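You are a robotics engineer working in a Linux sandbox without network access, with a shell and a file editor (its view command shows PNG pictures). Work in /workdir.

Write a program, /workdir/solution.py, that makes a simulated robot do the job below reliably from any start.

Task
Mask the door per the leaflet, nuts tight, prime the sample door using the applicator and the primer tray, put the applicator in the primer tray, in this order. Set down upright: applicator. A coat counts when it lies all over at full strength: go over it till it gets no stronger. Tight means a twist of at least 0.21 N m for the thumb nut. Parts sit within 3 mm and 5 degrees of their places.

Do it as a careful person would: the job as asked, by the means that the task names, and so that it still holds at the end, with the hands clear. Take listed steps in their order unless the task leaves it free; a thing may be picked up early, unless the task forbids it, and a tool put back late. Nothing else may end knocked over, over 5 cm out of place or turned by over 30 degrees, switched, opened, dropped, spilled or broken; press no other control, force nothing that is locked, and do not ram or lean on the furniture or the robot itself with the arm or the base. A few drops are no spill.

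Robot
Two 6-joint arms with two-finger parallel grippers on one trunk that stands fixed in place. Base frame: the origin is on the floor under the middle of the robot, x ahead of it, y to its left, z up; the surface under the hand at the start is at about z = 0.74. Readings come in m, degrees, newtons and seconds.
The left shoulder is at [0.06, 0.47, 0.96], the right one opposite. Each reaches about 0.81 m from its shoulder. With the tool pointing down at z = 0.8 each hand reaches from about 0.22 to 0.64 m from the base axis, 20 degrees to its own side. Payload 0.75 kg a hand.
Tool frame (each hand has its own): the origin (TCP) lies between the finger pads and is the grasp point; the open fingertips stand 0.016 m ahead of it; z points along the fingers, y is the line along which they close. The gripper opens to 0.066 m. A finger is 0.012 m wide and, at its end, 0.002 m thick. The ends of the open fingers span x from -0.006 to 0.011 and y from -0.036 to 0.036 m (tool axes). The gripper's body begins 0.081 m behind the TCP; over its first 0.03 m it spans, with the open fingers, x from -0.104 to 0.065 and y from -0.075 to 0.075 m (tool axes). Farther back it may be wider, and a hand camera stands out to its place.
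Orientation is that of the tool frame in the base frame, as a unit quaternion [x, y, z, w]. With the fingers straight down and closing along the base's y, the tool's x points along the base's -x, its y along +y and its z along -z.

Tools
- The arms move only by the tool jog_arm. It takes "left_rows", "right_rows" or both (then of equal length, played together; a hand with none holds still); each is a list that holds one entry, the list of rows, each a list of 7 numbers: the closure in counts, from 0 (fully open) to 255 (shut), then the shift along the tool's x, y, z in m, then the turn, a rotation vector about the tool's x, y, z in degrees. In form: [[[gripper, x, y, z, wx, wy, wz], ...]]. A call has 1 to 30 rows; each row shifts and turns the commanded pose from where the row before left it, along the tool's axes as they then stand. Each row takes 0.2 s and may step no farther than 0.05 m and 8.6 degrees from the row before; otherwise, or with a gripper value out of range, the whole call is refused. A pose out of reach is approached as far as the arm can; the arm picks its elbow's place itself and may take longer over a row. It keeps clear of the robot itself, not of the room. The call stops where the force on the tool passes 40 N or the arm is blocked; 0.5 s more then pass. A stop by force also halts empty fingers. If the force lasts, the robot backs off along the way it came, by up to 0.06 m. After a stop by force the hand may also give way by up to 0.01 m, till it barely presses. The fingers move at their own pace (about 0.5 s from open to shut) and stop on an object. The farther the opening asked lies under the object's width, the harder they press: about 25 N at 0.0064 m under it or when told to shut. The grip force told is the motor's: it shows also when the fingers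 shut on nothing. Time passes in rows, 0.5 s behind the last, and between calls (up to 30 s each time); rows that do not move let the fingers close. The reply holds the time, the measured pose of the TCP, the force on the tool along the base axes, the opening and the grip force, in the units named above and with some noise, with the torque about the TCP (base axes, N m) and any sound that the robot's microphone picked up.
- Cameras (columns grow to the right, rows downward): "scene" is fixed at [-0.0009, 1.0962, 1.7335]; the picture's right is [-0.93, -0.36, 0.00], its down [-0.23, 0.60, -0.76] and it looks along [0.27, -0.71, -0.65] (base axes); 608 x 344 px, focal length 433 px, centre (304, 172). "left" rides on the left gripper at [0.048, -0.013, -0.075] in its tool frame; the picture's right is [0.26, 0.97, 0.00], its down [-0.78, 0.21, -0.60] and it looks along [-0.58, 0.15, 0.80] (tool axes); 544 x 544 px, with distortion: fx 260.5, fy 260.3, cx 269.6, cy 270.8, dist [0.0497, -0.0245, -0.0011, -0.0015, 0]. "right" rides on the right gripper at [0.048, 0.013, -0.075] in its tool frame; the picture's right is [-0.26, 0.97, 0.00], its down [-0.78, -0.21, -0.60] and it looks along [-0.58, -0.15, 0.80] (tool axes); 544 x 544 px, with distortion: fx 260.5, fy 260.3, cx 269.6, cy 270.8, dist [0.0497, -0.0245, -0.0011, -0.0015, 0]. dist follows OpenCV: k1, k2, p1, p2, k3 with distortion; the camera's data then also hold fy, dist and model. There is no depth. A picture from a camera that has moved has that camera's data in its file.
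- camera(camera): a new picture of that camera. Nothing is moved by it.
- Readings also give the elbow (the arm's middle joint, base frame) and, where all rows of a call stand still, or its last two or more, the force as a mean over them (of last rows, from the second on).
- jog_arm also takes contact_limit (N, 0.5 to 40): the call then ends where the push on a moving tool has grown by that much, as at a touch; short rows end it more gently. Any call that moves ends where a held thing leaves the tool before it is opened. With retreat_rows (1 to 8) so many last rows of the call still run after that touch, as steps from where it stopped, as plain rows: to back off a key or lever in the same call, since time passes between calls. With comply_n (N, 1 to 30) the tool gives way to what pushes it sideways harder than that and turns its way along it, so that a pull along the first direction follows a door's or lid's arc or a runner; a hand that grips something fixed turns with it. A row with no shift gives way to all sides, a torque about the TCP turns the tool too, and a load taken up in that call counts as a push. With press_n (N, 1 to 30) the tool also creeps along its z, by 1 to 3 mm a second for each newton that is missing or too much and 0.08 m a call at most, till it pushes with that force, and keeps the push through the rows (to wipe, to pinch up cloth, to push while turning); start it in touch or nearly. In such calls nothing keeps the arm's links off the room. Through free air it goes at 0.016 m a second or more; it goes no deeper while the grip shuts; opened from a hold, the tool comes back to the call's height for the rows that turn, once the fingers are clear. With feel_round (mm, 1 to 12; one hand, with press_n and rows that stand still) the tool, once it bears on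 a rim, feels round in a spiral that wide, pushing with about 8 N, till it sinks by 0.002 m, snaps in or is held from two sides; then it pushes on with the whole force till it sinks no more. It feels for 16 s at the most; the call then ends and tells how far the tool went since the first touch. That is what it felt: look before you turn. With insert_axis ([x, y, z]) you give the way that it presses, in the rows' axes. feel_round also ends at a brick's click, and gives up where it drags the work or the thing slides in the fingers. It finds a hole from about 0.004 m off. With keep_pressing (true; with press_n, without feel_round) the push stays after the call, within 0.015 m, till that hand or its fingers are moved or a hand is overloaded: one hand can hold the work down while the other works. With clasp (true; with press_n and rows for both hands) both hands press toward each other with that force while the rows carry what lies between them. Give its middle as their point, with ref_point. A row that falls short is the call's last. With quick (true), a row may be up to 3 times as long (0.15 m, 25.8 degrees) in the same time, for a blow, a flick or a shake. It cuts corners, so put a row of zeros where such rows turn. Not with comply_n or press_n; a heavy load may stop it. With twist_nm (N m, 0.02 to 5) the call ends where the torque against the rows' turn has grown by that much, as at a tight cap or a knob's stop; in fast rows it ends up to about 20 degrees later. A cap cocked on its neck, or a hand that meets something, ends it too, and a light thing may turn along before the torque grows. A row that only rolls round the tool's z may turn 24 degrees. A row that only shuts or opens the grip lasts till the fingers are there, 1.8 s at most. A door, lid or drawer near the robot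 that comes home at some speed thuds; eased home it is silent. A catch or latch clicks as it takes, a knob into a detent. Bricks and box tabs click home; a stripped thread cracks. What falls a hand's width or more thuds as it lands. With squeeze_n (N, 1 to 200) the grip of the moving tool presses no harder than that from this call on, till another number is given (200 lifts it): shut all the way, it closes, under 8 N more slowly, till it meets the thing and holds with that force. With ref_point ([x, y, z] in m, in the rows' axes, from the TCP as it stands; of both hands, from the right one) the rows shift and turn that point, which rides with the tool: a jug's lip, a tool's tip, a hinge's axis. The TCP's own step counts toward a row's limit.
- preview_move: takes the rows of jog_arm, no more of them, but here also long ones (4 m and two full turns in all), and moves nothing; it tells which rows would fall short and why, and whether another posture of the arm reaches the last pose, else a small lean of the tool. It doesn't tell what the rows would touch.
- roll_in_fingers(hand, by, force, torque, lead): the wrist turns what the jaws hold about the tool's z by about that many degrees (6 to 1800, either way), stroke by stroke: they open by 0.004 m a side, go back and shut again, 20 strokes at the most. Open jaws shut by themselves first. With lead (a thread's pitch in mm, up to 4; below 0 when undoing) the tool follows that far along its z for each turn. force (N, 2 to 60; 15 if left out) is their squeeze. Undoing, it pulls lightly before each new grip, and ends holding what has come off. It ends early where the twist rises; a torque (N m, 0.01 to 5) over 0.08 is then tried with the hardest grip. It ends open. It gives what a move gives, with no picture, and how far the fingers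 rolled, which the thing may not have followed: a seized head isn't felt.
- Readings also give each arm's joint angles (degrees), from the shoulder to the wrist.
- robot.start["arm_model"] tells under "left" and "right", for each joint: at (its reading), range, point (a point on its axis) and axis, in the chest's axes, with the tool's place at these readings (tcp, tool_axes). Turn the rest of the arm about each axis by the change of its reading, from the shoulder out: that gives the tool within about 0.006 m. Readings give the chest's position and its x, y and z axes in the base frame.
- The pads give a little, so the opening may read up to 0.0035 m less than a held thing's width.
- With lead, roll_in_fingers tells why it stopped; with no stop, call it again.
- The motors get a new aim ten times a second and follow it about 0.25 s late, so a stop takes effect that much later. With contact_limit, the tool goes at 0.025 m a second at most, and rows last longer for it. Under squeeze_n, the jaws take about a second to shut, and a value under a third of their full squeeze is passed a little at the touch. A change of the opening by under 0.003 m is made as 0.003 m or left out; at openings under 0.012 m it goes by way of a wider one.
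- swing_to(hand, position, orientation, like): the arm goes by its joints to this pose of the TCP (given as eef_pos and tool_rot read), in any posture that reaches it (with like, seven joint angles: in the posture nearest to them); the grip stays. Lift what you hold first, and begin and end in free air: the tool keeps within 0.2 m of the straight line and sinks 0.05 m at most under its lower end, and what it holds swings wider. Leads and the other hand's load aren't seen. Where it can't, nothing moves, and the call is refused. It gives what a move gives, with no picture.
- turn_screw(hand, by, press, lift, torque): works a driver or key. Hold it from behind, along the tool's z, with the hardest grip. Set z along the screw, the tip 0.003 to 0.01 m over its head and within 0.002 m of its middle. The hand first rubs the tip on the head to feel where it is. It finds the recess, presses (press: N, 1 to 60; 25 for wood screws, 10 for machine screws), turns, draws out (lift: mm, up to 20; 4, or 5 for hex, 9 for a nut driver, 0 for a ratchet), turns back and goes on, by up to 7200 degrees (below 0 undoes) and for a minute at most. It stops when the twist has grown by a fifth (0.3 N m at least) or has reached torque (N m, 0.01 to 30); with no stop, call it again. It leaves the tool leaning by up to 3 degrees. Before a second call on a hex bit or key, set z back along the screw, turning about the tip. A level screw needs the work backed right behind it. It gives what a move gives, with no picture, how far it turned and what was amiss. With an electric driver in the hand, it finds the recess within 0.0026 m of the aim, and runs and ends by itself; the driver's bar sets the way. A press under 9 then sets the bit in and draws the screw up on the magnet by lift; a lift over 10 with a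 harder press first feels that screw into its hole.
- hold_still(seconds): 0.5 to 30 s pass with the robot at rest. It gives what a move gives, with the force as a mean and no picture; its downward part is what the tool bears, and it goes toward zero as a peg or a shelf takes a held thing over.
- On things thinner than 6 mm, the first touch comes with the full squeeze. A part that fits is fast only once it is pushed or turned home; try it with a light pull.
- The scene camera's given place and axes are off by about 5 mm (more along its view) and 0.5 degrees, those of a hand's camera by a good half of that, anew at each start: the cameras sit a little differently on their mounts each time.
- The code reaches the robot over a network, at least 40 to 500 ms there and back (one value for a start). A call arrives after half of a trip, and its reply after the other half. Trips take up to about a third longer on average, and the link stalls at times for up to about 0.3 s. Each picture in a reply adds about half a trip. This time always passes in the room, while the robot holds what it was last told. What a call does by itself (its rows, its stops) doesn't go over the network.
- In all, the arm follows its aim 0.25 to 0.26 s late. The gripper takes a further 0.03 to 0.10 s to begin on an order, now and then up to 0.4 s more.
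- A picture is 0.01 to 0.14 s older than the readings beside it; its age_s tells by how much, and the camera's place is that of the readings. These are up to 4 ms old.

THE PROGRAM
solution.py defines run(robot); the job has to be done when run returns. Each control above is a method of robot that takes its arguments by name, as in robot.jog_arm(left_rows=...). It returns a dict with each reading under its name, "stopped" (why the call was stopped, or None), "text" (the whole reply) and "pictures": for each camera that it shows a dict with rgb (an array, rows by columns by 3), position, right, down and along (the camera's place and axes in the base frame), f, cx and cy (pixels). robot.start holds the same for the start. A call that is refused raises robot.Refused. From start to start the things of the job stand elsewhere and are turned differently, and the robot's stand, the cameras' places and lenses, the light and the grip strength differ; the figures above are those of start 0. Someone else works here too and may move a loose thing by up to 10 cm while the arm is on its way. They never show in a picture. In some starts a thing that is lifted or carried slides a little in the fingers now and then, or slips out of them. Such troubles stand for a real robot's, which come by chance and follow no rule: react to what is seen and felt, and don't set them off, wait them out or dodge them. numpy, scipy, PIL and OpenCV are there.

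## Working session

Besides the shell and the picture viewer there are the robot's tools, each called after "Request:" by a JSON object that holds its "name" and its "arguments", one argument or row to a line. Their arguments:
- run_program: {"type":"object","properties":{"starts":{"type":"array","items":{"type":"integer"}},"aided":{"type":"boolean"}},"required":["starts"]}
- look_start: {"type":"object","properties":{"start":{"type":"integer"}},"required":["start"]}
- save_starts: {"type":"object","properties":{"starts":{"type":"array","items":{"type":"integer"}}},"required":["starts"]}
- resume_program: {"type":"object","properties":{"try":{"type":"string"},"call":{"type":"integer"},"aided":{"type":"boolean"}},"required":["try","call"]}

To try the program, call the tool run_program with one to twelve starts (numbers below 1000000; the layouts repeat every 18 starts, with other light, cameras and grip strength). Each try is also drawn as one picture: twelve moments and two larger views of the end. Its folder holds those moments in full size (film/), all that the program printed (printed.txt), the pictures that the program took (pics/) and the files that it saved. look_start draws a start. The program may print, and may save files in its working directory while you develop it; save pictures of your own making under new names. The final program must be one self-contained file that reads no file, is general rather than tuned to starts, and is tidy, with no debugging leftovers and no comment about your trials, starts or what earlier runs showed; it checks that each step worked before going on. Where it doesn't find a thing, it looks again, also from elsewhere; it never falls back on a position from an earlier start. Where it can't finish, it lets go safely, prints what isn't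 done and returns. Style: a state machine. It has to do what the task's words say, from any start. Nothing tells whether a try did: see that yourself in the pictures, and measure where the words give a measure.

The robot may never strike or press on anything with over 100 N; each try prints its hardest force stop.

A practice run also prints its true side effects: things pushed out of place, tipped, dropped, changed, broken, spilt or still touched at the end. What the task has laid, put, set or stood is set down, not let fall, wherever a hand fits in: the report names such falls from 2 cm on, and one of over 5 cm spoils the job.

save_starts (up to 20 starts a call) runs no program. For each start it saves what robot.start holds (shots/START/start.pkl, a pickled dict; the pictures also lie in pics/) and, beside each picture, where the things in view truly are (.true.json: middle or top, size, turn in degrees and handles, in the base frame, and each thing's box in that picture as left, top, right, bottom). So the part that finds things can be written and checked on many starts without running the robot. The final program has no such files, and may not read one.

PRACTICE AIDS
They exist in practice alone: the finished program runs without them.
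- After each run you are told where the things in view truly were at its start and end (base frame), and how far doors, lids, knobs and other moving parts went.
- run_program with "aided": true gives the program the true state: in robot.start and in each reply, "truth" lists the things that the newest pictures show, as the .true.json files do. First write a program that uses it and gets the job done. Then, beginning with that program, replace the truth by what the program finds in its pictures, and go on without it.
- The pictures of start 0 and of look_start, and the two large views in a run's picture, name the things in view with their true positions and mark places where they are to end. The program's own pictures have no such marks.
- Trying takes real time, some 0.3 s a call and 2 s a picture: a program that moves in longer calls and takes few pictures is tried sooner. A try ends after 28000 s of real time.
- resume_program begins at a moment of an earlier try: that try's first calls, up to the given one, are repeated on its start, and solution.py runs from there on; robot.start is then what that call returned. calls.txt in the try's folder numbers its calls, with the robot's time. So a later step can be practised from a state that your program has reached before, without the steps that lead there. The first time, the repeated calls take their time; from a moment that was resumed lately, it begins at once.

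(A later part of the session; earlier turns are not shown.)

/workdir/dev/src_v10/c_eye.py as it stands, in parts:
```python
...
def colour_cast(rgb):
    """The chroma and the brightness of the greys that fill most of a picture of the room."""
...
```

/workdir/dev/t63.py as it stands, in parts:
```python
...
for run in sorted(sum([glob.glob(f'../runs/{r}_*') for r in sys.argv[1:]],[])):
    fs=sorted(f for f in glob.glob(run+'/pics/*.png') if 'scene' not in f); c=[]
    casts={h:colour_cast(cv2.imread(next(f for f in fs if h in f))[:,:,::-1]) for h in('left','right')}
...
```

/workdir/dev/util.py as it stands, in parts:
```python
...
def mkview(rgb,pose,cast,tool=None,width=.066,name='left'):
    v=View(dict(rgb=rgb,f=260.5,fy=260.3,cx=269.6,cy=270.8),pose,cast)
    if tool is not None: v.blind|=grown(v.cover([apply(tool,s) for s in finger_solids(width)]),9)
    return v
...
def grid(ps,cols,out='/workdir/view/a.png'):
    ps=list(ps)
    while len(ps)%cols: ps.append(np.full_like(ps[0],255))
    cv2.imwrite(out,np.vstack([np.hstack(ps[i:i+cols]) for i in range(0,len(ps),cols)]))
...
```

View /workdir/runs/056_start320/film.png

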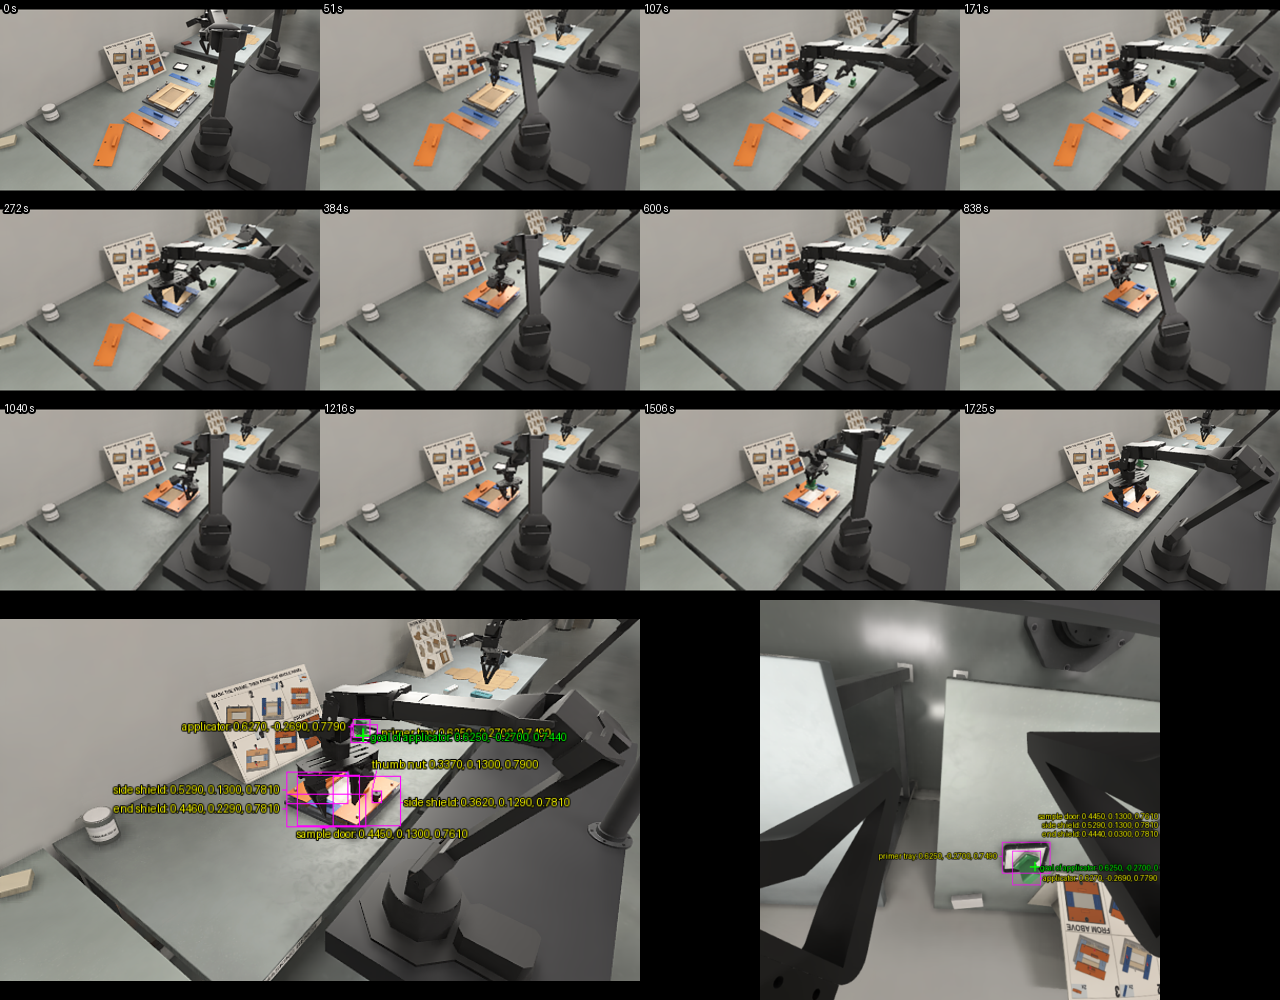

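View /workdir/view/a.png

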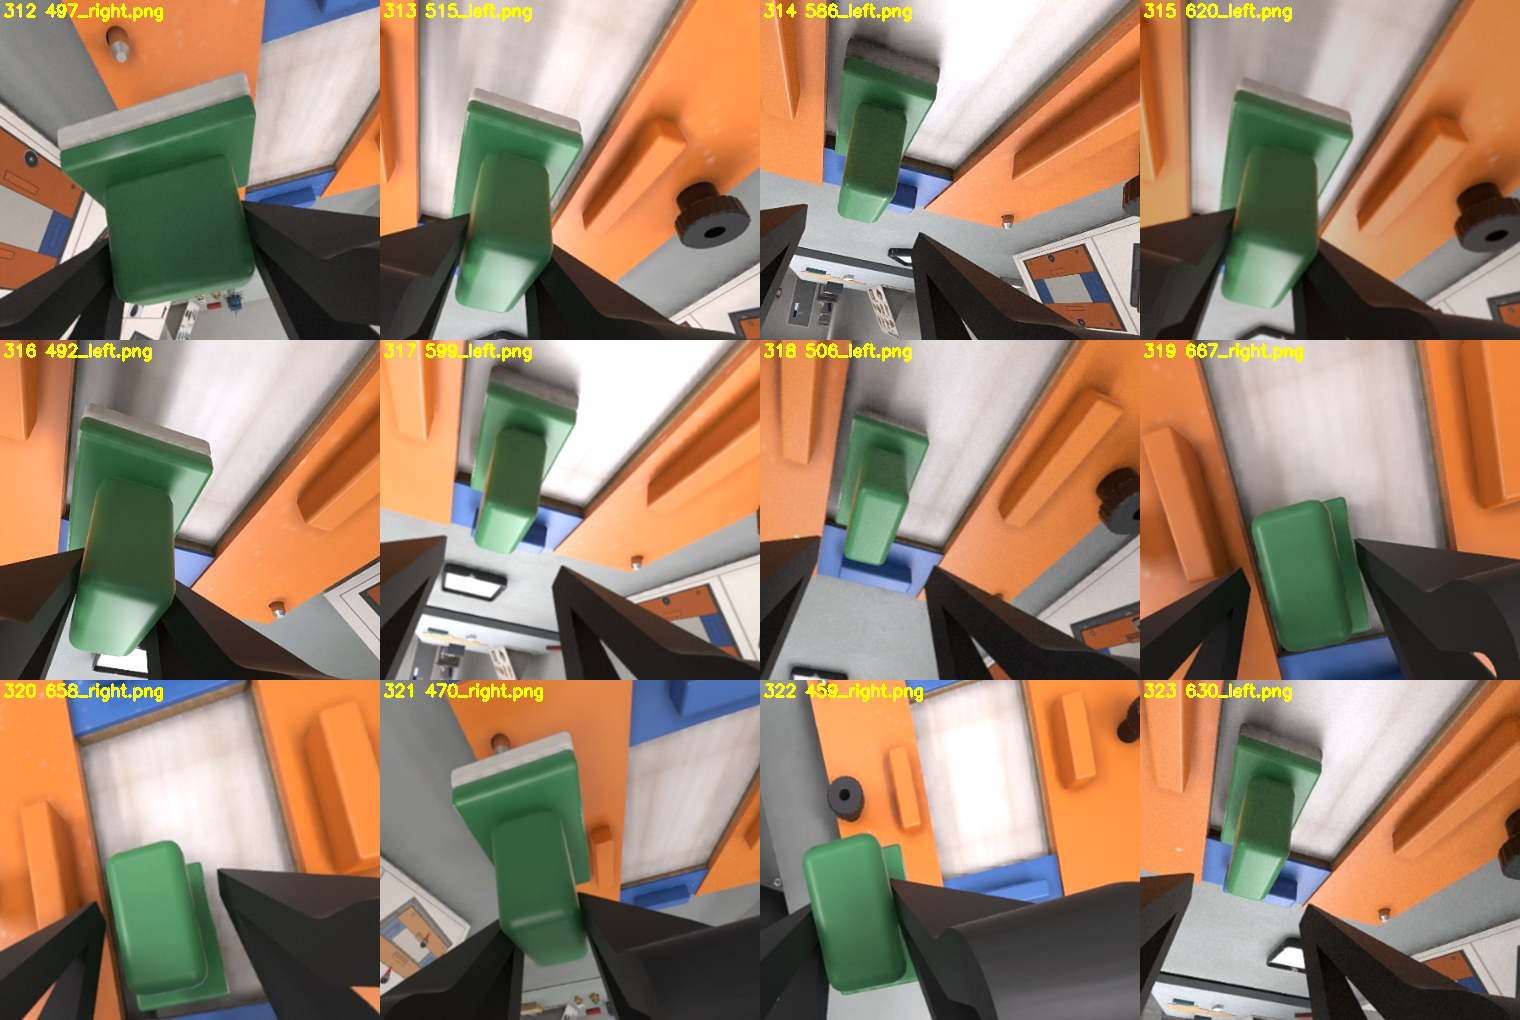

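```bash
cd /workdir; sed -n 1365,1835p solution.py
```

```text
# ---------------------------------------------------------------- masking

NUT_SEAT, NUT_START, PITCH = DOOR_TOP + 2 * PLATE, 0.044, 0.00125
STROKE_OPENING, KNURL = 0.044, 18 * DEG
TIGHT = 0.21  # newton metres


class Seat:
    """The place of a part that goes over posts, and how far below their tips it lies."""

    def __init__(self, name, kind, pose, depth):
        self.name, self.kind, self.pose, self.depth = name, kind, pose, depth
        self.part = None
        self.twist = None  # that a nut resists with, once it has been run down

    @property
    def empty(self):
        return not (self.part and self.part.mounted)

    @property
    def loose(self):
        return self.kind is THUMB_NUT and self.twist is None

    def offsets(self, pose):
        """How far each hole of the part at this pose lies from its place."""
        holes = self.kind.shape.holes
        return min((apply(pose, holes) - apply(goal, holes) for goal in self.kind.alike(self.pose)), key=np.linalg.norm)

    def height(self, part):
        return self.offsets(part.pose)[:, 2].max()

    def bears(self, part):
        return part.kind is self.kind and np.linalg.norm(self.offsets(part.pose), axis=1).max() < 0.0045

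    def fill(self, part):
        self.part, part.pose, part.mounted = part, self.pose.copy(), True


def leaflet_seats():
    """The parts in the order in which they go on."""
    ends = [Seat(f'{name} end shield', END, frame(at=(0, side * PIN_Y, DOOR_TOP)), PIN_TOP - DOOR_TOP)
            for name, side in (('left', 1), ('right', -1))]
    flanks = [Seat(f'{name} side shield', SIDE, frame(rot_z(-side * 90 * DEG), (side * (POST_X - HOLE_Y), 0, DOOR_TOP)),
                   STUD_TOP - DOOR_TOP) for name, side in (('far', 1), ('near', -1))]
    nuts = [Seat(f'{name} thumb nut', THUMB_NUT, frame(at=(side * POST_X, 0, NUT_START)), STUD_TOP - NUT_START)
            for name, side in (('far', 1), ('near', -1))]
    return ends + flanks + nuts


def feel(arm, top, shifts, wiggle, **options):
    """Moves the load by these shifts from where it has the tool at the top pose, turning it to and fro."""
    part = top @ inverse(arm.hold)
    with contextlib.suppress(Stopped):
        arm.trace([nudged(part, np.r_[by, wiggle * np.sin(1.1 * k) * UP]) @ arm.hold for k, by in enumerate(shifts)]
                  + [shifted(top, shifts[-1][2] * UP)], **options)


def slide_home(cell, arm, seat):
    """Lowers the held part straight down for as long as it sinks."""
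    last = np.inf
    while 0.004 < seat.height(arm.load) < last - 0.001:
        last = seat.height(arm.load)
        with contextlib.suppress(Stopped):
            arm.glide(shifted(arm.tool, -last * UP), 0.003, free=False)
        cell.look(arm)


def thread_on(cell, arm, seat, goal):
    """Feels the held part onto its posts, circling as it sinks, and lowers it all the way."""
    part = arm.load
    cell.hover(arm, goal, seat.depth + 0.005)
    for radius, wiggle in ((0.0012, 0.2), (0.0025, 0.5), (0.003, 0.7), (0.004, 1.0), (0.005, 1.3)):
        top = shifted(goal @ arm.hold, seat.depth * UP)
        with contextlib.suppress(Stopped):
            arm.settle(shifted(top, 0.003 * UP), 0.001, inverse(arm.hold)[:3, 3], 0.1 if seat.kind.period else 0.01, 4)
        seeking = [*np.outer([0.001, -0.001, -0.003], UP), *spiral((0.0007, radius), (0.003, 0.006), 2.5)]
        feel(arm, top, seeking, wiggle * DEG)
        cell.look(arm)
        if seat.height(part) < seat.depth - 0.002:
            sinking = spiral((0.001, 0.001), (0.006, seat.depth + 0.001), 1 + 60 * seat.depth)
            feel(arm, top, sinking, wiggle * DEG, free=False)
            cell.look(arm)
            slide_home(cell, arm, seat)
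            if seat.height(part) < seat.depth / 2:
                return
        arm.glide(shifted(arm.tool, (top[2, 3] + 0.007 - arm.tool[2, 3]) * UP), free=False)
        cell.look(arm)
    raise Trouble(f'the {seat.name} does not go onto its posts')


def far_views(cell, arm, pose):
    """Views of a place from farther and farther off."""
    for distance in (0.2, 0.26):
        tool = viewpoint(arm, cell.space(), pose[:3, 3], distance, 20 * DEG)
        if tool is not None:
            cell.travel(arm, tool)
            yield arm.look()


def sits(cell, arm, seat, part):
    """Looks whether the part lies at its seat, from nearby and then from farther off."""
    spread = [0.005] * 3 + [0.05, 0.05, 0.05 if part.kind.period else 1e-4]
    for view in itertools.chain([arm.look()], far_views(cell, arm, seat.pose)):
        fit = Fit(part.kind.shape, part.pose, [cell.past_others(part.pose, view, part)], spread)
        if fit.sound:
            part.pose = fit.pose
            if seat.bears(part):
                return True
    return False


def stroke_pose(nut, grasp, heading):
    return frame(rot_z(heading), nut.pose[:3, 3]) @ grasp.tool


def stroke_plan(cell, nut):
    """The arm, the grasp and the headings of the longest free clockwise stroke about the nut."""
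    space, hand, best = cell.space(nut), hand_points(STROKE_OPENING), (0, None, None, None)
    for arm, grasp in itertools.product(cell.arms, THUMB_NUT.grasps):
        def free(heading):
            tool = stroke_pose(nut, grasp, heading)
            low = frame(tool[:3, :3], tool[:3, 3] + (NUT_SEAT - nut.pose[2, 3]) * UP)
            return max(effort(arm.solve(tool)), effort(arm.solve(low))) < 2.4 and space.clearance(low, hand) > 0.003

        ahead = arm.bearing(nut.pose[:3, 3]) + (np.pi if grasp.lean < 0 else 0)
        for fine, run in itertools.groupby(ahead + np.arange(105, -106, -5) * DEG, free):
            headings = list(run)
            worth = fine * grasp.usual * (headings[0] - headings[-1]) * np.cos(grasp.lean)
            if worth > best[0]:
                best = worth, arm, grasp, headings
    if best[0] < 12 * DEG:
        raise Trouble('no hand can turn the thumb nut')
    return best[1:]


def see_height(nut, view):
    """Updates the height of a nut on its stud; tells whether it shows there."""
    fit = Fit(NUT, nut.pose, [view], [0.001, 0.001, 0.002, 0.005, 0.005, 1e-4], (8, 4, 3))
    if fit.sound:
        nut.pose[2, 3] = fit.pose[2, 3]
    return fit.sound


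def reach_round(cell, arm, nut, tool):
    """Brings the open fingers round a nut, if it is still on its stud."""
    arm.closure = closure_for(STROKE_OPENING)
    cell.travel(arm, backed_off(tool))
    if not see_height(nut, arm.look()):
        nut.mounted = any(see_height(nut, view) for view in far_views(cell, arm, nut.pose))
        if not nut.mounted:
            raise Trouble('the thumb nut is not on its stud')
        cell.travel(arm, backed_off(tool))
    arm.glide(tool)


def swivel(arm, nut, grasp, headings, goal, **options):
    """Turns the hand round the nut from the nearest of these headings to the goal; shut, it does not rise."""
    now = min(headings, key=lambda heading: np.linalg.norm(change_of(stroke_pose(nut, grasp, heading), arm.tool)))
    way = np.linspace(now, goal, 2 + int(abs(goal - now) / (8 * DEG)))[1:]
    sag = min(0, (arm.tool - stroke_pose(nut, grasp, now))[2, 3]) * (arm.closure == 255)
    arm.trace([shifted(stroke_pose(nut, grasp, heading), sag * UP) for heading in way], free=False, **options)


def stroke(arm, nut, grasp, headings, goal):
    """Grips the nut and turns it; gives the twist that the wrist is left with, or None if the turn was stopped."""
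    arm.closure = 255
    with contextlib.suppress(Stopped):
        swivel(arm, nut, grasp, headings, goal, rest=False)
    if arm.width < grasp.span - 0.006:
        raise Trouble('the fingers have slipped off the thumb nut')
    arm.closure, axis = closure_for(STROKE_OPENING), arm.tool[:3, 2]
    return None if arm.reply['stopped'] else np.dot(arm.reply[f'{arm.name}_ft_torque'], axis) / axis[2]


def run_down(cell, nut):
    """Turns a nut down, in short strokes at the start and toward the end, till the full grip slips round it.

    Gives the twist of the hardest strokes beyond that of the strokes in which the nut ran free.
    """
    arm, grasp, headings = stroke_plan(cell, nut)
    middle = np.mean(headings)
    reach_round(cell, arm, nut, stroke_pose(nut, grasp, middle))
    free, near = [0.1], []
    turned = overrun = twist = unseen = 0
    while twist < TIGHT and overrun < 2600 * DEG:
        to_go = (nut.pose[2, 3] - NUT_SEAT - 0.0012) / PITCH * 360 * DEG
        sweep = min(np.ptp(headings), 70 * DEG + turned / 3, max(50 * DEG, to_go))
        swivel(arm, nut, grasp, headings, middle + sweep / 2)
        arm.settle(stroke_pose(nut, grasp, middle + sweep / 2), 0.002, THUMB_NUT.pad, 0.005, 3)
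        unseen = 0 if see_height(nut, arm.look()) else unseen + 1
        if unseen > 2 or turned - overrun > 10 * 360 * DEG:
            raise Trouble('the thumb nut is not seen to come down')
        short = min(KNURL, sweep / 2) * (0.382 * len(near) % 1)  # a slipping grip's twist swells with each knurl
        low, felt = nut.pose[2, 3] < NUT_SEAT + 0.0025, stroke(arm, nut, grasp, headings, middle - sweep / 2 + short)
        if felt is not None:
            (near if low else free).append(felt)
        twist = sorted(near)[-3] - np.median(free) if len(near) >= 3 else 0
        turned, overrun = turned + sweep, overrun + sweep * low
        nut.pose[2, 3] = max(NUT_SEAT, nut.pose[2, 3] - PITCH * sweep / (360 * DEG))
    swivel(arm, nut, grasp, headings, middle)
    arm.glide(backed_off(arm.tool))
    return twist


# ---------------------------------------------------------------- priming

PATCH = np.array([(x, y, 0) for x in np.linspace(-0.005, 0.005, 6) for y in np.linspace(-0.006, 0.006, 6)])
PATCHES = np.array([PATCH + (x, y, PANEL_TOP)
                    for x in np.linspace(-0.033, 0.033, 4) for y in np.linspace(-0.06, 0.06, 5)])
PRESS = 0.008  # how far below a surface the arm aims to press the pad on it
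FULL_COAT, BARE_WOOD, STRONGER = 0.125, 0.24, 0.035  # in warmth of colour


def wipe_station(cell, applicator):
    """The middle of the panel and then its corners, for each way round that the pad can lie square in it."""
    return Station([panel_poses(turn, 0.0045) for turn in np.arange(4) * 90 * DEG], cell.space(applicator))


def rub(cell, arm, poses):
    """Lowers the pad at the first pose, slides it through the others and back, and lifts it."""
    tools = [shifted(pose @ arm.hold, -PRESS * UP) for pose in [*poses, poses[0]]]
    arm.glide(tools[0], 0.005, rest=False)
    height = (arm.tool @ inverse(arm.hold) - poses[0])[2, 3]
    if abs(height) > 0.006:
        raise Trouble('the applicator does not lie on the surface')
    arm.trace([tool for leg in itertools.pairwise(tools) for tool in line(*leg, 0.008)], rest=False, free=False)
    arm.glide(shifted(poses[0] @ arm.hold, 0.035 * UP), free=False)
    cell.look(arm)


def coat_warmth(cell, arm):
    """How warm in colour each patch of the panel is: primer is grey, wood is not. Looks past the applicator."""
    def past_hand(view):
        return view.past([apply(arm.tool_at(view.read) @ inverse(arm.hold), solid) for solid in APPLICATOR.solids])

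    def shown(view):
        view = view.past([solid for thing in cell.things if thing.mounted for solid in thing.solids()])
        pixels, depth = view.project(PATCHES)
        return pixels, (sample(view.blind.astype(np.float32), pixels, 1) < 0.01) & (depth > 0.03)

    trial, space, points, options = past_hand(arm.look()), cell.space(arm.load), cell.swept(arm), []
    for by in itertools.product(np.arange(-0.15, 0.16, 0.05), np.arange(-0.2, 0.21, 0.05), (0.04, 0.09)):
        tool = shifted(arm.tool, by)
        if effort(arm.solve(tool)) < 2 and space.clearance(tool, points) > 0.015:
            trial.pose = arm.camera_at(arm.solve(tool))
            options.append((tool, shown(trial)[1].mean(1) > 0.7, np.linalg.norm(by)))
    warmth = np.full(len(PATCHES), np.nan)
    for _ in range(min(5, len(options))):
        unseen = np.isnan(warmth)
        tool, expected, _ = options.pop(np.argmax([(o[1] & unseen).sum() - 4 * o[2] for o in options]))
        if (expected & unseen).any():
            cell.travel(arm, tool)
            view = past_hand(cell.look(arm))
            pixels, visible = shown(view)
            colour = np.minimum(sample(view.rgb, pixels) * view.balance, 232)
            for k in np.flatnonzero(unseen & (visible.mean(1) > 0.3)):
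                red, _, blue = np.median(colour[k, visible[k]], 0)
                warmth[k] = np.log((red + 1) / (blue + 1))
    return warmth


# ---------------------------------------------------------------- the state machine

class State(enum.Enum):
    CALIBRATE = enum.auto()
    SURVEY = enum.auto()
    MOUNT = enum.auto()
    TIGHTEN = enum.auto()
    DIP = enum.auto()
    WIPE = enum.auto()
    STOW = enum.auto()
    RECOVER = enum.auto()
    GIVE_UP = enum.auto()
    FINISH = enum.auto()
    DONE = enum.auto()


class Job:
    """Each state is the method of its name: it does one step, checks it and gives the next state."""

    PATIENCE = 5  # troubles in a row

    def __init__(self, robot):
        self.robot = robot
        self.cell = None
        self.state = State.CALIBRATE
        self.troubles = 0
        self.seats = leaflet_seats()
        self.dips = self.rounds = 0
        self.fresh = False
        self.warmth = None
        self.primed = self.stowed = False

    def run(self):
        while self.state is not State.DONE:
            self.step()

    def step(self):
        try:
            self.state = getattr(self, self.state.name.lower())()
        except (Trouble, self.robot.Refused, np.linalg.LinAlgError) as trouble:
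            print(f'{self.state.name.lower()}: {trouble}')
            self.troubles += 1
            if self.state in (State.GIVE_UP, State.FINISH) or self.cell is None:
                self.report()
                self.state = State.DONE
            else:
                self.state = State.RECOVER if self.troubles <= self.PATIENCE else State.GIVE_UP

    def undone(self):
        """What is still to do, in order, each with its state."""
        steps = [(State.MOUNT, f'putting on the {seat.name}') for seat in self.seats if seat.empty]
        steps += [(State.TIGHTEN, f'tightening the {seat.name}') for seat in self.seats if seat.loose]
        steps += [(State.WIPE if self.fresh else State.DIP, 'priming the door')] * (not self.primed)
        return steps + [(State.STOW, 'putting the applicator in the tray')] * (not self.stowed)

    def advance(self):
        self.troubles = 0
        return self.next_state()

    def next_state(self):
        return self.undone()[0][0] if self.undone() else State.FINISH

    def report(self):
        for _, step in self.undone():
            print('not done:', step)
        for seat in self.seats:
            if seat.twist is not None and seat.twist < TIGHT:
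                print(f'not confirmed: that the {seat.name} is tight')

    def some(self, kind):
        if not self.cell.loose(kind):
            raise Trouble(f'no {kind.name} has been found')
        return self.cell.loose(kind)

    def the(self, kind):
        return self.some(kind)[0]

    def tray_station(self):
        return self.cell.station(self.the(PAD_TOOL), [shifted(self.the(PRIMER_TRAY).pose, PRIMER_TOP * UP)], 15 * DEG)

    def over_tray(self, also=(), later=()):
        """Brings the applicator over the tray and sees that the tray is still there."""
        cell, tray = self.cell, self.the(PRIMER_TRAY)
        arm, (pose,) = cell.fetch(self.the(PAD_TOOL), [self.tray_station(), *also], later)
        cell.hover(arm, pose, 0.03)
        cell.watch(arm, tray)
        pose = frame(pose[:3, :3], (*tray.pose[:2, 3], PRIMER_TOP))
        arm.glide(shifted(pose @ arm.hold, 0.014 * UP))
        cell.watch(arm, tray, (16, 8, 4, 3))
        return arm, pose

    # -- the states

    def calibrate(self):
        cell = self.cell = self.cell or Cell(self.robot)
        for arm in cell.arms:
            if len(arm.sightings) < 7:
                for each in cell.arms:
                    cell.park(each)
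                cell.calibrate(arm)
                if len(arm.sightings) < 7:
                    raise Trouble(f'the {arm.name} hand has not seen the door often enough')
                cell.scan(arm)
        cell.leaflet = leaflet_boxes(cell.views)
        return State.SURVEY

    def survey(self):
        cell = self.cell
        for swerve in (0, 45 * DEG, -45 * DEG):
            if swerve or not cell.views:
                for arm in sorted(cell.arms, key=lambda arm: arm.parked):
                    cell.scan(arm, swerve)
            if cell.take_stock():
                break
        cell.views = []
        for applicator in cell.loose(PAD_TOOL):
            applicator.wet = self.dips > 0
        for seat, thing in itertools.product(self.seats, cell.things):
            if seat.empty and seat.bears(thing):
                seat.fill(thing)
        return self.next_state()

    def mount(self):
        cell, seat = self.cell, next(seat for seat in self.seats if seat.empty)
        part = min(self.some(seat.kind), key=lambda part: (
            best_leg(cell.arms, seat.kind, [cell.station(part, [pose]) for pose in (part.pose, seat.pose)])[0],
            np.linalg.norm((part.pose - seat.pose)[:3, 3])))
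        arm, (goal,) = cell.fetch(part, [cell.station(part, [seat.pose])])
        thread_on(cell, arm, seat, goal)
        cell.release(arm)
        arm.grip(OPEN_WIDTH)
        if not sits(cell, arm, seat, part):
            raise Trouble(f'the {seat.name} does not lie at its place')
        seat.fill(part)
        return self.advance()

    def tighten(self):
        seat = next(seat for seat in self.seats if seat.loose)
        seat.twist = run_down(self.cell, seat.part)
        print(f'the {seat.name} is down and resists with {seat.twist:.2f} N m')
        return self.advance()

    def dip(self):
        cell, applicator = self.cell, self.the(PAD_TOOL)
        on_panel = [pose for turn in np.arange(6) * 30 * DEG for pose in panel_poses(turn, 0.007)]
        arm, pose = self.over_tray([cell.station(applicator, on_panel)], [wipe_station(cell, applicator)])
        self.dips, applicator.wet = self.dips + 1, True
        rub(cell, arm, [shifted(pose, (x, y, 0)) for x, y in [(0, 0), *rectangle(0.008, 0.008)]])
        self.fresh = True
        return State.WIPE

    def wipe(self):
        cell, applicator = self.cell, self.the(PAD_TOOL)
        arm, (middle, *corners) = cell.fetch(applicator, [wipe_station(cell, applicator)], [self.tray_station()])
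        cell.hover(arm, middle, 0.02)
        midline = [(corners[0] + corners[1]) / 2, (corners[2] + corners[3]) / 2]
        rub(cell, arm, [middle, *corners * 3, corners[0], *midline])
        before, self.warmth, self.rounds = self.warmth, coat_warmth(cell, arm), self.rounds + 1
        warmest = np.nanmax(self.warmth)
        settled = before is not None and not (before - self.warmth > STRONGER).any()
        self.primed = settled and warmest < (BARE_WOOD if self.dips > 1 else FULL_COAT)
        if not self.primed and self.rounds >= 6:
            return State.GIVE_UP
        self.fresh = warmest < FULL_COAT
        return self.advance()

    def stow(self):
        arm, pose = self.over_tray()
        self.cell.set_down(arm, pose)
        self.stowed = True
        return self.advance()

    def recover(self):
        """Frees the hands, then has everything looked for anew."""
        cell = self.cell
        for arm in cell.arms:
            if arm.holding:
                try:
                    arm.glide(shifted(arm.tool, 0.03 * UP), free=False)
                except Stopped:  # the load is caught
                    cell.let_down(arm)
                else:
                    cell.look(arm)
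                    cell.put_aside(arm)
            elif not arm.parked and arm.tool[2, 3] < 0.12:
                arm.load = None
                arm.grip(min(OPEN_WIDTH, max(arm.width + 0.016, 0.03)))
                arm.glide(backed_off(arm.tool), free=False)
            arm.load = None
        if any(len(arm.sightings) < 7 for arm in cell.arms):
            return State.CALIBRATE
        cell.views = []
        return State.SURVEY

    def give_up(self):
        if self.cell.holder():
            self.cell.let_down(self.cell.holder())
        return State.FINISH

    def finish(self):
        for arm in self.cell.arms:
            self.cell.park(arm)
        self.report()
        return State.DONE


def run(robot):
    Job(robot).run()
```

```bash
cd /workdir; ls; ls dev | tr '\n' ' '; echo; ls runs/056_start320; head -c 1500 runs/056_start320/calls.txt; echo; tail -5 runs/056_start320/calls.txt | cut -c1-400; grep -ln "ft_torque\|twist" dev/*.py | tr '\n' ' '
```

```text
__pycache__
dev
mont.py
out.txt
pics
runs
shots
solution.py
src
start0
view
base.py cal.pkl cam.pkl e2.py e3.py e4.py e41.py e42.py e43.py e44.py e45.py e46.py e50.py e51.py e52.py e53.py e54.py e55.py e60.py e61.py ed.py errs.pkl kin.py lay.py m1.py m10.py m11.py m12.py m13.py m14.py m15.py m2.py m3.py m4.py m5.py m6.py m7.py m8.py m9.py mk.sh mk2.sh off.py p1.py p10.py p11.py p12.py p13.py p14.py p15.py p2.py p3.py p4.py p5.py p6.py p7.py p8.py p9.py plot.py show.sh src_v1 src_v10 src_v2 src_v3 src_v4 src_v5 src_v6 src_v7 src_v8 src_v9 t1.py t10.py t11.py t12.py t13.py t14.py t15.py t16.py t17.py t18.py t19.py t2.py t20.py t21.py t22.py t23.py t24.py t25.py t26.py t27.py t28.py t29.py t3.py t30.py t31.py t32.py t33.py t34.py t35.py t4.py t40.py t41.py t42.py t43.py t44.py t45.py t46.py t47.py t48.py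 t5.py t50.py t51.py t52.py t53.py t54.py t55.py t56.py t57.py t58.py t59.py t6.py t60.py t61.py t62.py t63.py t7.py t8.py t9.py util.py vis.py x1.py x10.py x11.py x12.py x13.py x14.py x15.py x2.py x3.py x4.py x5.py x6.py x7.py x8.py x9.py x_cal.py x_coat.py x_log.py y_log.py z_drop.py z_drop2.py 
calls.txt
film
film.png
pics
printed.txt
solution.py
1 5.2 s jog_arm
2 8.5 s jog_arm
3 13.8 s jog_arm
4 14.2 s camera
5 17.8 s jog_arm
6 18.1 s camera
7 24.7 s jog_arm
8 25.0 s camera
9 28.9 s jog_arm
10 29.2 s camera
11 33.3 s jog_arm
12 33.6 s camera
13 38.9 s jog_arm
14 39.3 s camera
15 43.2 s jog_arm
16 43.6 s camera
17 51.5 s jog_arm
18 53.7 s jog_arm
19 54.1 s camera
20 57.9 s jog_arm
21 58.2 s camera
22 61.5 s jog_arm
23 61.9 s camera
24 68.3 s jog_arm
25 68.6 s camera
26 71.1 s jog_arm
27 71.5 s camera
28 73.8 s jog_arm
29 74.2 s camera
30 76.8 s jog_arm
31 77.1 s camera
32 79.9 s jog_arm
33 80.3 s camera
34 82.5 s jog_arm
35 82.8 s camera
36 85.1 s jog_arm
37 92.1 s jog_arm
38 92.5 s camera
39 96.1 s jog_arm
40 96.5 s camera
41 100.2 s jog_arm
42 100.6 s camera
43 104.5 s jog_arm
44 104.9 s camera
45 107.1 s jog_arm
46 107.4 s camera
47 113.9 s jog_arm
48 114.2 s camera
49 118.6 s jog_arm
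50 118.9 s camera
51 123.6 s jog_arm
52 124.0 s camera
53 127.9 s jog_arm
54 128.4 s camera
55 135.2 s jog_arm
56 135.6 s camera
57 140.2 s jog_arm
58 140.6 s camera
59 142.8 s jog_arm
60 143.2 s camera
61 145.3 s jog_arm
62 145.7 s camera
63 148.1 s jog_arm
64 148.4 s camera
65 151.1 s jog_arm
66 151.4 s camera
67 153.8 s jog_arm
68 154.2 s camera
69 170.6 s jog_arm
70 175.0 s jog_arm
71 175.4 s camera
72 180.7 s jog_arm
73 181.1 s camera
74 183.7 s jog_arm
75 185.3 s jog_arm
76 188.6 s jog_arm
77 189.0 s camera
78 192.2 s jog_arm
79 192.6 s camera
80 195.5 s jog_arm
81 195.8 s camera
82 198.5 s jog_arm
83 205.4 s jog_arm
84 205.8 s 
611 1711.7 s jog_arm
612 1713.4 s jog_arm
613 1717.7 s jog_arm
614 1718.1 s camera
615 1724.4 s jog_arm
dev/e42.py dev/e52.py dev/e55.py dev/t32.py dev/t52.py dev/x1.py dev/x10.py dev/x15.py dev/x2.py dev/x3.py dev/x8.py dev/x9.py dev/y_log.py 
```

```bash
cd /workdir/dev; cat t52.py; echo ------; cat y_log.py; echo -----; cat mk.sh mk2.sh; ls ../runs/054_start242; ls ../runs | awk -F_ '{print $1}' | uniq -c | tail -15
```

```text
import re,glob,sys,numpy as np
for f in sorted(sum([glob.glob(f'../runs/{r}_*/out.txt') for r in sys.argv[1:]],[])):
    cur=None
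    for l in open(f):
        m=re.search(r'strokes (\w+) (-?\d+) (-?\d+) (-?\d+)',l)
        if m: cur=dict(h=m.groups(),s=[])
        m=re.search(r'stroke z ([\d.]+) .* turn (-?\d+) .* twist (\S+)',l)
        if m and m[3]!='None': cur['s'].append((float(m[1]),int(m[2])%360,float(m[3])))
        m=re.search(r'resists with (\S+)',l)
        if m:
            s=np.array(cur['s']); free=s[s[:,0]>=38.5]; near=s[s[:,0]<38.5]
            b=np.median(np.r_[0.1,free[:,2]])
            print(f[8:-8].replace('start',''),cur['h'][0][0],'%3s'%cur['h'][1],'b%5.2f'%b,'first %3d'%((free[0,2]-b)*100 if len(free) else 0),'z%.1f'%near[-3:,0].mean(),'ov%4d'%near[:,1].sum(),' '.join(('%d'%((t-b)*100) if a<=52 else '(%d)'%((t-b)*100)) for z,a,t in near[:26]))
------
from g_job import *
import pickle,time,builtins,traceback,faulthandler
np.set_printoptions(precision=2,suppress=True,linewidth=200)
def yaw_of(pose): return np.arctan2(pose[1,0],pose[0,0])
KN={k.name:k for k in KINDS}
MM=np.repeat([1000,1/DEG],3); LOG=[]; REP=[]; CALLS=[0]; T0=time.time(); SIM=[0]
_OUT=open('out.txt','w')
def say(*a): builtins.print('%4d'%CALLS[0],*[round(float(x),3) if isinstance(x,(float,np.floating)) else x for x in a],file=_OUT,flush=True)
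def print(*a): say('!!',*a); builtins.print(*a)
class Spy:
    def __init__(s,robot): s.r=robot; s.start=robot.start; s.Refused=robot.Refused
    def __getattr__(s,k):
        f=getattr(s.r,k)
        def g(**kw):
            CALLS[0]+=1; faulthandler.dump_traceback_later(4000,exit=True,file=_OUT); r=f(**kw); faulthandler.dump_traceback_later(3000,exit=True,file=_OUT); SIM[0]=r.get('time_s',SIM[0])
            if k!='camera': REP.append(dict({q:v for q,v in r.items() if q not in('pictures','text')},n=CALLS[0],kw=kw))
            if r.get('stopped'): say('STOP',r['stopped'][:130],[r[a+'_contact_force'] for a in('left','right') if a+'_rows' in kw])
            for l in r['text'].split('\n'):
                if 'sound' in l or 'heard' in l: say('SOUND',l)
            return r
        return g
def wrap(owner,name,after):
    f=owner[name] if isinstance(owner,dict) else getattr(owner,name)
    def g(*a,**kw): return after(f,*a,**kw)
    if isinstance(owner,dict): owner[name]=g
    else: setattr(owner,name,g)
def _look(f,a):
    v=f(a); LOG.append(dict(rgb=cv2.imencode('.jpg',v.rgb,[1,97,cv2.IMWRITE_JPEG_SAMPLING_FACTOR,cv2.IMWRITE_JPEG_SAMPLING_FACTOR_444])[1],pose=v.pose,focal=v.focal,centre=v.centre,cast=a.cast,blind=np.packbits(v.blind),arm=a.name,tool=a.tool_at(v.read),n=CALLS[0],width=a.width,load=a.load and a.load.kind.name,hold=a.hold)); v.log=LOG[-1]; return v
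wrap(Arm,'look',_look)
FITS=[]; ALL=[]
def _fit(f,s,*a,**kw): f(s,*a,**kw); FITS[:]=[s]; ALL.append(s)
wrap(Fit,'__init__',_fit)
def fs(): s=FITS[0]; return '%d %.2f %.2f'%(s.count,s.share,getattr(s,'quality',-1))
def _check(f,c,t,*a):
    p=t.pose; ALL.clear(); r=f(c,t,*a); FITS[:]=ALL[:1]; say('  check',t.kind.name,change_of(p,t.pose)*MM if r else 'GONE',fs()); return r
wrap(Cell,'check',_check)
def _hold(f,c,a):
    h=a.hold; ALL.clear(); r=f(c,a); FITS[:]=sorted(ALL,key=lambda x:-x.count)[:1]
    if a.load: say('  hold',change_of(inverse(h),inverse(a.hold))*MM,h is not a.hold,fs(),'w',a.width,'at',a.load.pose[:3,3]*1000)
    return r
wrap(Cell,'look',_hold)
def _take(f,c,a,t,g):
    say('take',t.kind.name,a.name,'lean',round(g.lean/DEG),'head',round(g.heading/DEG),'at',t.pose[:3,3]*1000,round(yaw_of(t.pose)/DEG)); f(c,a,t,g); say('  miss',change_of(g.tool,a.hold)*MM,'grip',a.reply[a.name+'_grip_force'])
wrap(Cell,'take',_take)
def _set(f,c,a,p):
    say('set_down',p[:3,3]*1000,round(yaw_of(p)/DEG)); f(c,a,p)
wrap(Cell,'set_down',_set)
def _rel(f,c,a):
    say('  release at',(a.tool@inverse(a.hold))[:3,3]*1000); f(c,a)
wrap(Cell,'release',_rel)
def _stock(f,c):
    for v in c.views: v.log['pose']=v.pose; v.log['stock']=CALLS[0]
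    r=f(c); say('stock complete',r,' | '.join('%s %d %d %d %d tilt %d'%(t.kind.name[:5],*t.pose[:3,3]*1000,yaw_of(t.pose)/DEG,np.arccos(min(1,t.pose[2,2]))/DEG) for t in c.things if not t.mounted)); return r
wrap(Cell,'take_stock',_stock)
def _locate(f,c,k,v,g,d,*w):
    t=time.process_time(); r=f(c,k,v,g,d,*w)
    if len(v)>1: say('  locate',k.name,'askew' if d is ASKEW or len(g)>100 else '',len(g),'cpu %.0f'%(time.process_time()-t),' | '.join('%d %d %d t%d n%d q%.2f'%(*x.pose[:3,3]*1000,np.arccos(min(1,x.pose[2,2]))/DEG,x.count,x.quality) for x in r[:5]))
    return r
wrap(Cell,'locate',_locate)
def _settle(f,a,goal,*r,**kw):
    n=CALLS[0]; ok=f(a,goal,*r,**kw)
    if not ok: say('  unsettled',change_of(goal,a.tool)*MM)
    return ok
wrap(Arm,'settle',_settle)
G=globals()
def _sits(f,c,a,s,p):
    r=f(c,a,s,p); say('  sits',r,s.offsets(p.pose).ravel()*1000,fs()); return r
wrap(G,'sits',_sits)
def _sh(f,n,v):
    z=n.pose[2,3]; r=f(n,v); d=np.linalg.norm((v.pose-n.pose)[:3,3])
    if not r or d>0.125: say('  height',r,'d %.3f z %.1f->%.1f'%(d,z*1000,n.pose[2,3]*1000),fs(),(FITS[0].pose-n.pose)[:2,3]*1000)
    return r
wrap(G,'see_height',_sh)
def _sp(f,c,n):
    a,g,h=r=f(c,n); say('  strokes',a.name,round(g.lean/DEG),round(h[0]/DEG),round(h[-1]/DEG)); return r
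wrap(G,'stroke_plan',_sp)
def _stroke(f,a,n,g,h,goal):
    z=n.pose[2,3]; s=fs(); p=a.tool; t=f(a,n,g,h,goal); d=change_of(p@frame(at=THUMB_NUT.pad),a.tool@frame(at=THUMB_NUT.pad))*MM
    say('  stroke z %.1f'%(z*1000),s,'turn %.0f'%-d[5],'drift',d[:3],'twist',t,'w',a.width); return t
wrap(G,'stroke',_stroke)
def _cw(f,c,a):
    r=f(c,a); say('  coat\n',r.reshape(4,5)); return r
wrap(G,'coat_warmth',_cw)
class Pk(pickle.Pickler):
    def persistent_id(s,o):
        if isinstance(o,Spy): return ('robot',)
        if isinstance(o,Kind): return ('kind',o.name)
        if isinstance(o,Grasp): return [('grasp',k.name,i) for k in KINDS for i,g in enumerate(k.grasps) if g is o][0]
        if isinstance(o,State): return ('state',o.name)
        if isinstance(o,type) and o.__name__ in('Job','Cell','Arm','Thing','Seat','View'): return ('class',o.__name__)
        if isinstance(o,dict) and 'pictures' in o and o['pictures']: return ('reply',{k:v for k,v in o.items() if k!='pictures'})
def flush(): pickle.dump(LOG,open('log.pkl','wb')); pickle.dump(REP,open('rep.pkl','wb'))
def save(job):
    if job.cell and not job.cell.views: Pk(open('state_%04d.pkl'%CALLS[0],'wb')).dump(job)
def restore(robot,path):
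    spy=Spy(robot)
    class Un(pickle.Unpickler):
        def persistent_load(s,p): return {'robot':lambda:spy,'kind':lambda:KN[p[1]],'grasp':lambda:KN[p[1]].grasps[p[2]],'state':lambda:State[p[1]],'class':lambda:G[p[1]],'reply':lambda:p[1]}[p[0]]()
    CALLS[0]=int(path[-8:-4]); return Un(open('/workdir/runs/'+path,'rb')).load()
def drive(job,until=lambda job:False):
    try:
        while job.state is not State.DONE and not until(job):
            save(job); say('==',job.state.name,'real %.0f cpu %.0f sim %.0f'%(time.time()-T0,time.process_time(),SIM[0])); job.step()
            flush()
        say('== END real %.0f cpu %.0f sim %.0f'%(time.time()-T0,time.process_time(),SIM[0]))
    except Exception: say(traceback.format_exc()); raise
    finally: flush(); faulthandler.cancel_dump_traceback_later()
def run(robot):
    import resource
    drive(Job(Spy(robot))); say('== RSS',resource.getrusage(resource.RUSAGE_SELF).ru_maxrss//1024)
-----
#!/bin/bash
# concatenate dev modules into one exploration program
cd /workdir/dev; cat "$@" | grep -v -E '^from (base|kin|vis|arm) import' > ../solution.py
#!/bin/bash
# concatenate source modules (and an experiment) into one program
cd /workdir; cat "$@" | grep -v -E '^from [a-z]_[a-z]+ import' > solution.py
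calls.txt
film
film.png
log.pkl
out.txt
pics
printed.txt
rep.pkl
solution.py
state_0067.pkl
state_0090.pkl
state_0095.pkl
state_0097.pkl
state_0122.pkl
state_0143.pkl
state_0158.pkl
state_0161.pkl
state_0164.pkl
state_0167.pkl
state_0170.pkl
state_0181.pkl
state_0206.pkl
state_0233.pkl
state_0241.pkl
state_0243.pkl
state_0268.pkl
     12 034
      1 035
      1 036
     12 037
      1 038
     12 039
      1 040
      1 041
     12 042
     12 051
      1 052
     12 053
     12 054
     12 055
     12 056
```

```bash
cd /workdir/dev; cat > t64.py <<'E'
from util import *
ims=[]
for run,rng in (('056_start315',(-150,None)),('056_start318',(-150,None)),('056_start320',(-80,None)),('055_start301',(-150,None))):
    fs=sorted(f for f in glob.glob('../runs/'+run+'/pics/*.png') if 'scene' not in f)
    casts={h:colour_cast(cv2.imread(next(f for f in fs if h in f))[:,:,::-1]) for h in('left','right')}
    c=[]
    for f in fs[-22:]:
        rgb=cv2.imread(f)[:,:,::-1].copy(); v=mkview(rgb,np.eye(4),casts['left' if 'left' in f else 'right'])
        n,lab,st,_=cv2.connectedComponentsWithStats(cv2.morphologyEx(v.masks['blue'].astype(np.uint8),cv2.MORPH_OPEN,np.ones((5,5))))
        a=sorted(st[1:,4])[::-1]+[0,0]
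        c.append((a[1],f))
    for _,f in sorted(c)[::-1][:2]:
        im=cv2.imread(f); cv2.putText(im,run.split('start')[1]+' '+f.split('/')[-1],(3,20),0,.7,(0,255,255),2); ims.append(cv2.resize(im,(400,400)))
grid(ims,4)
E
python3 t64.py
```

```text
(no output)
```

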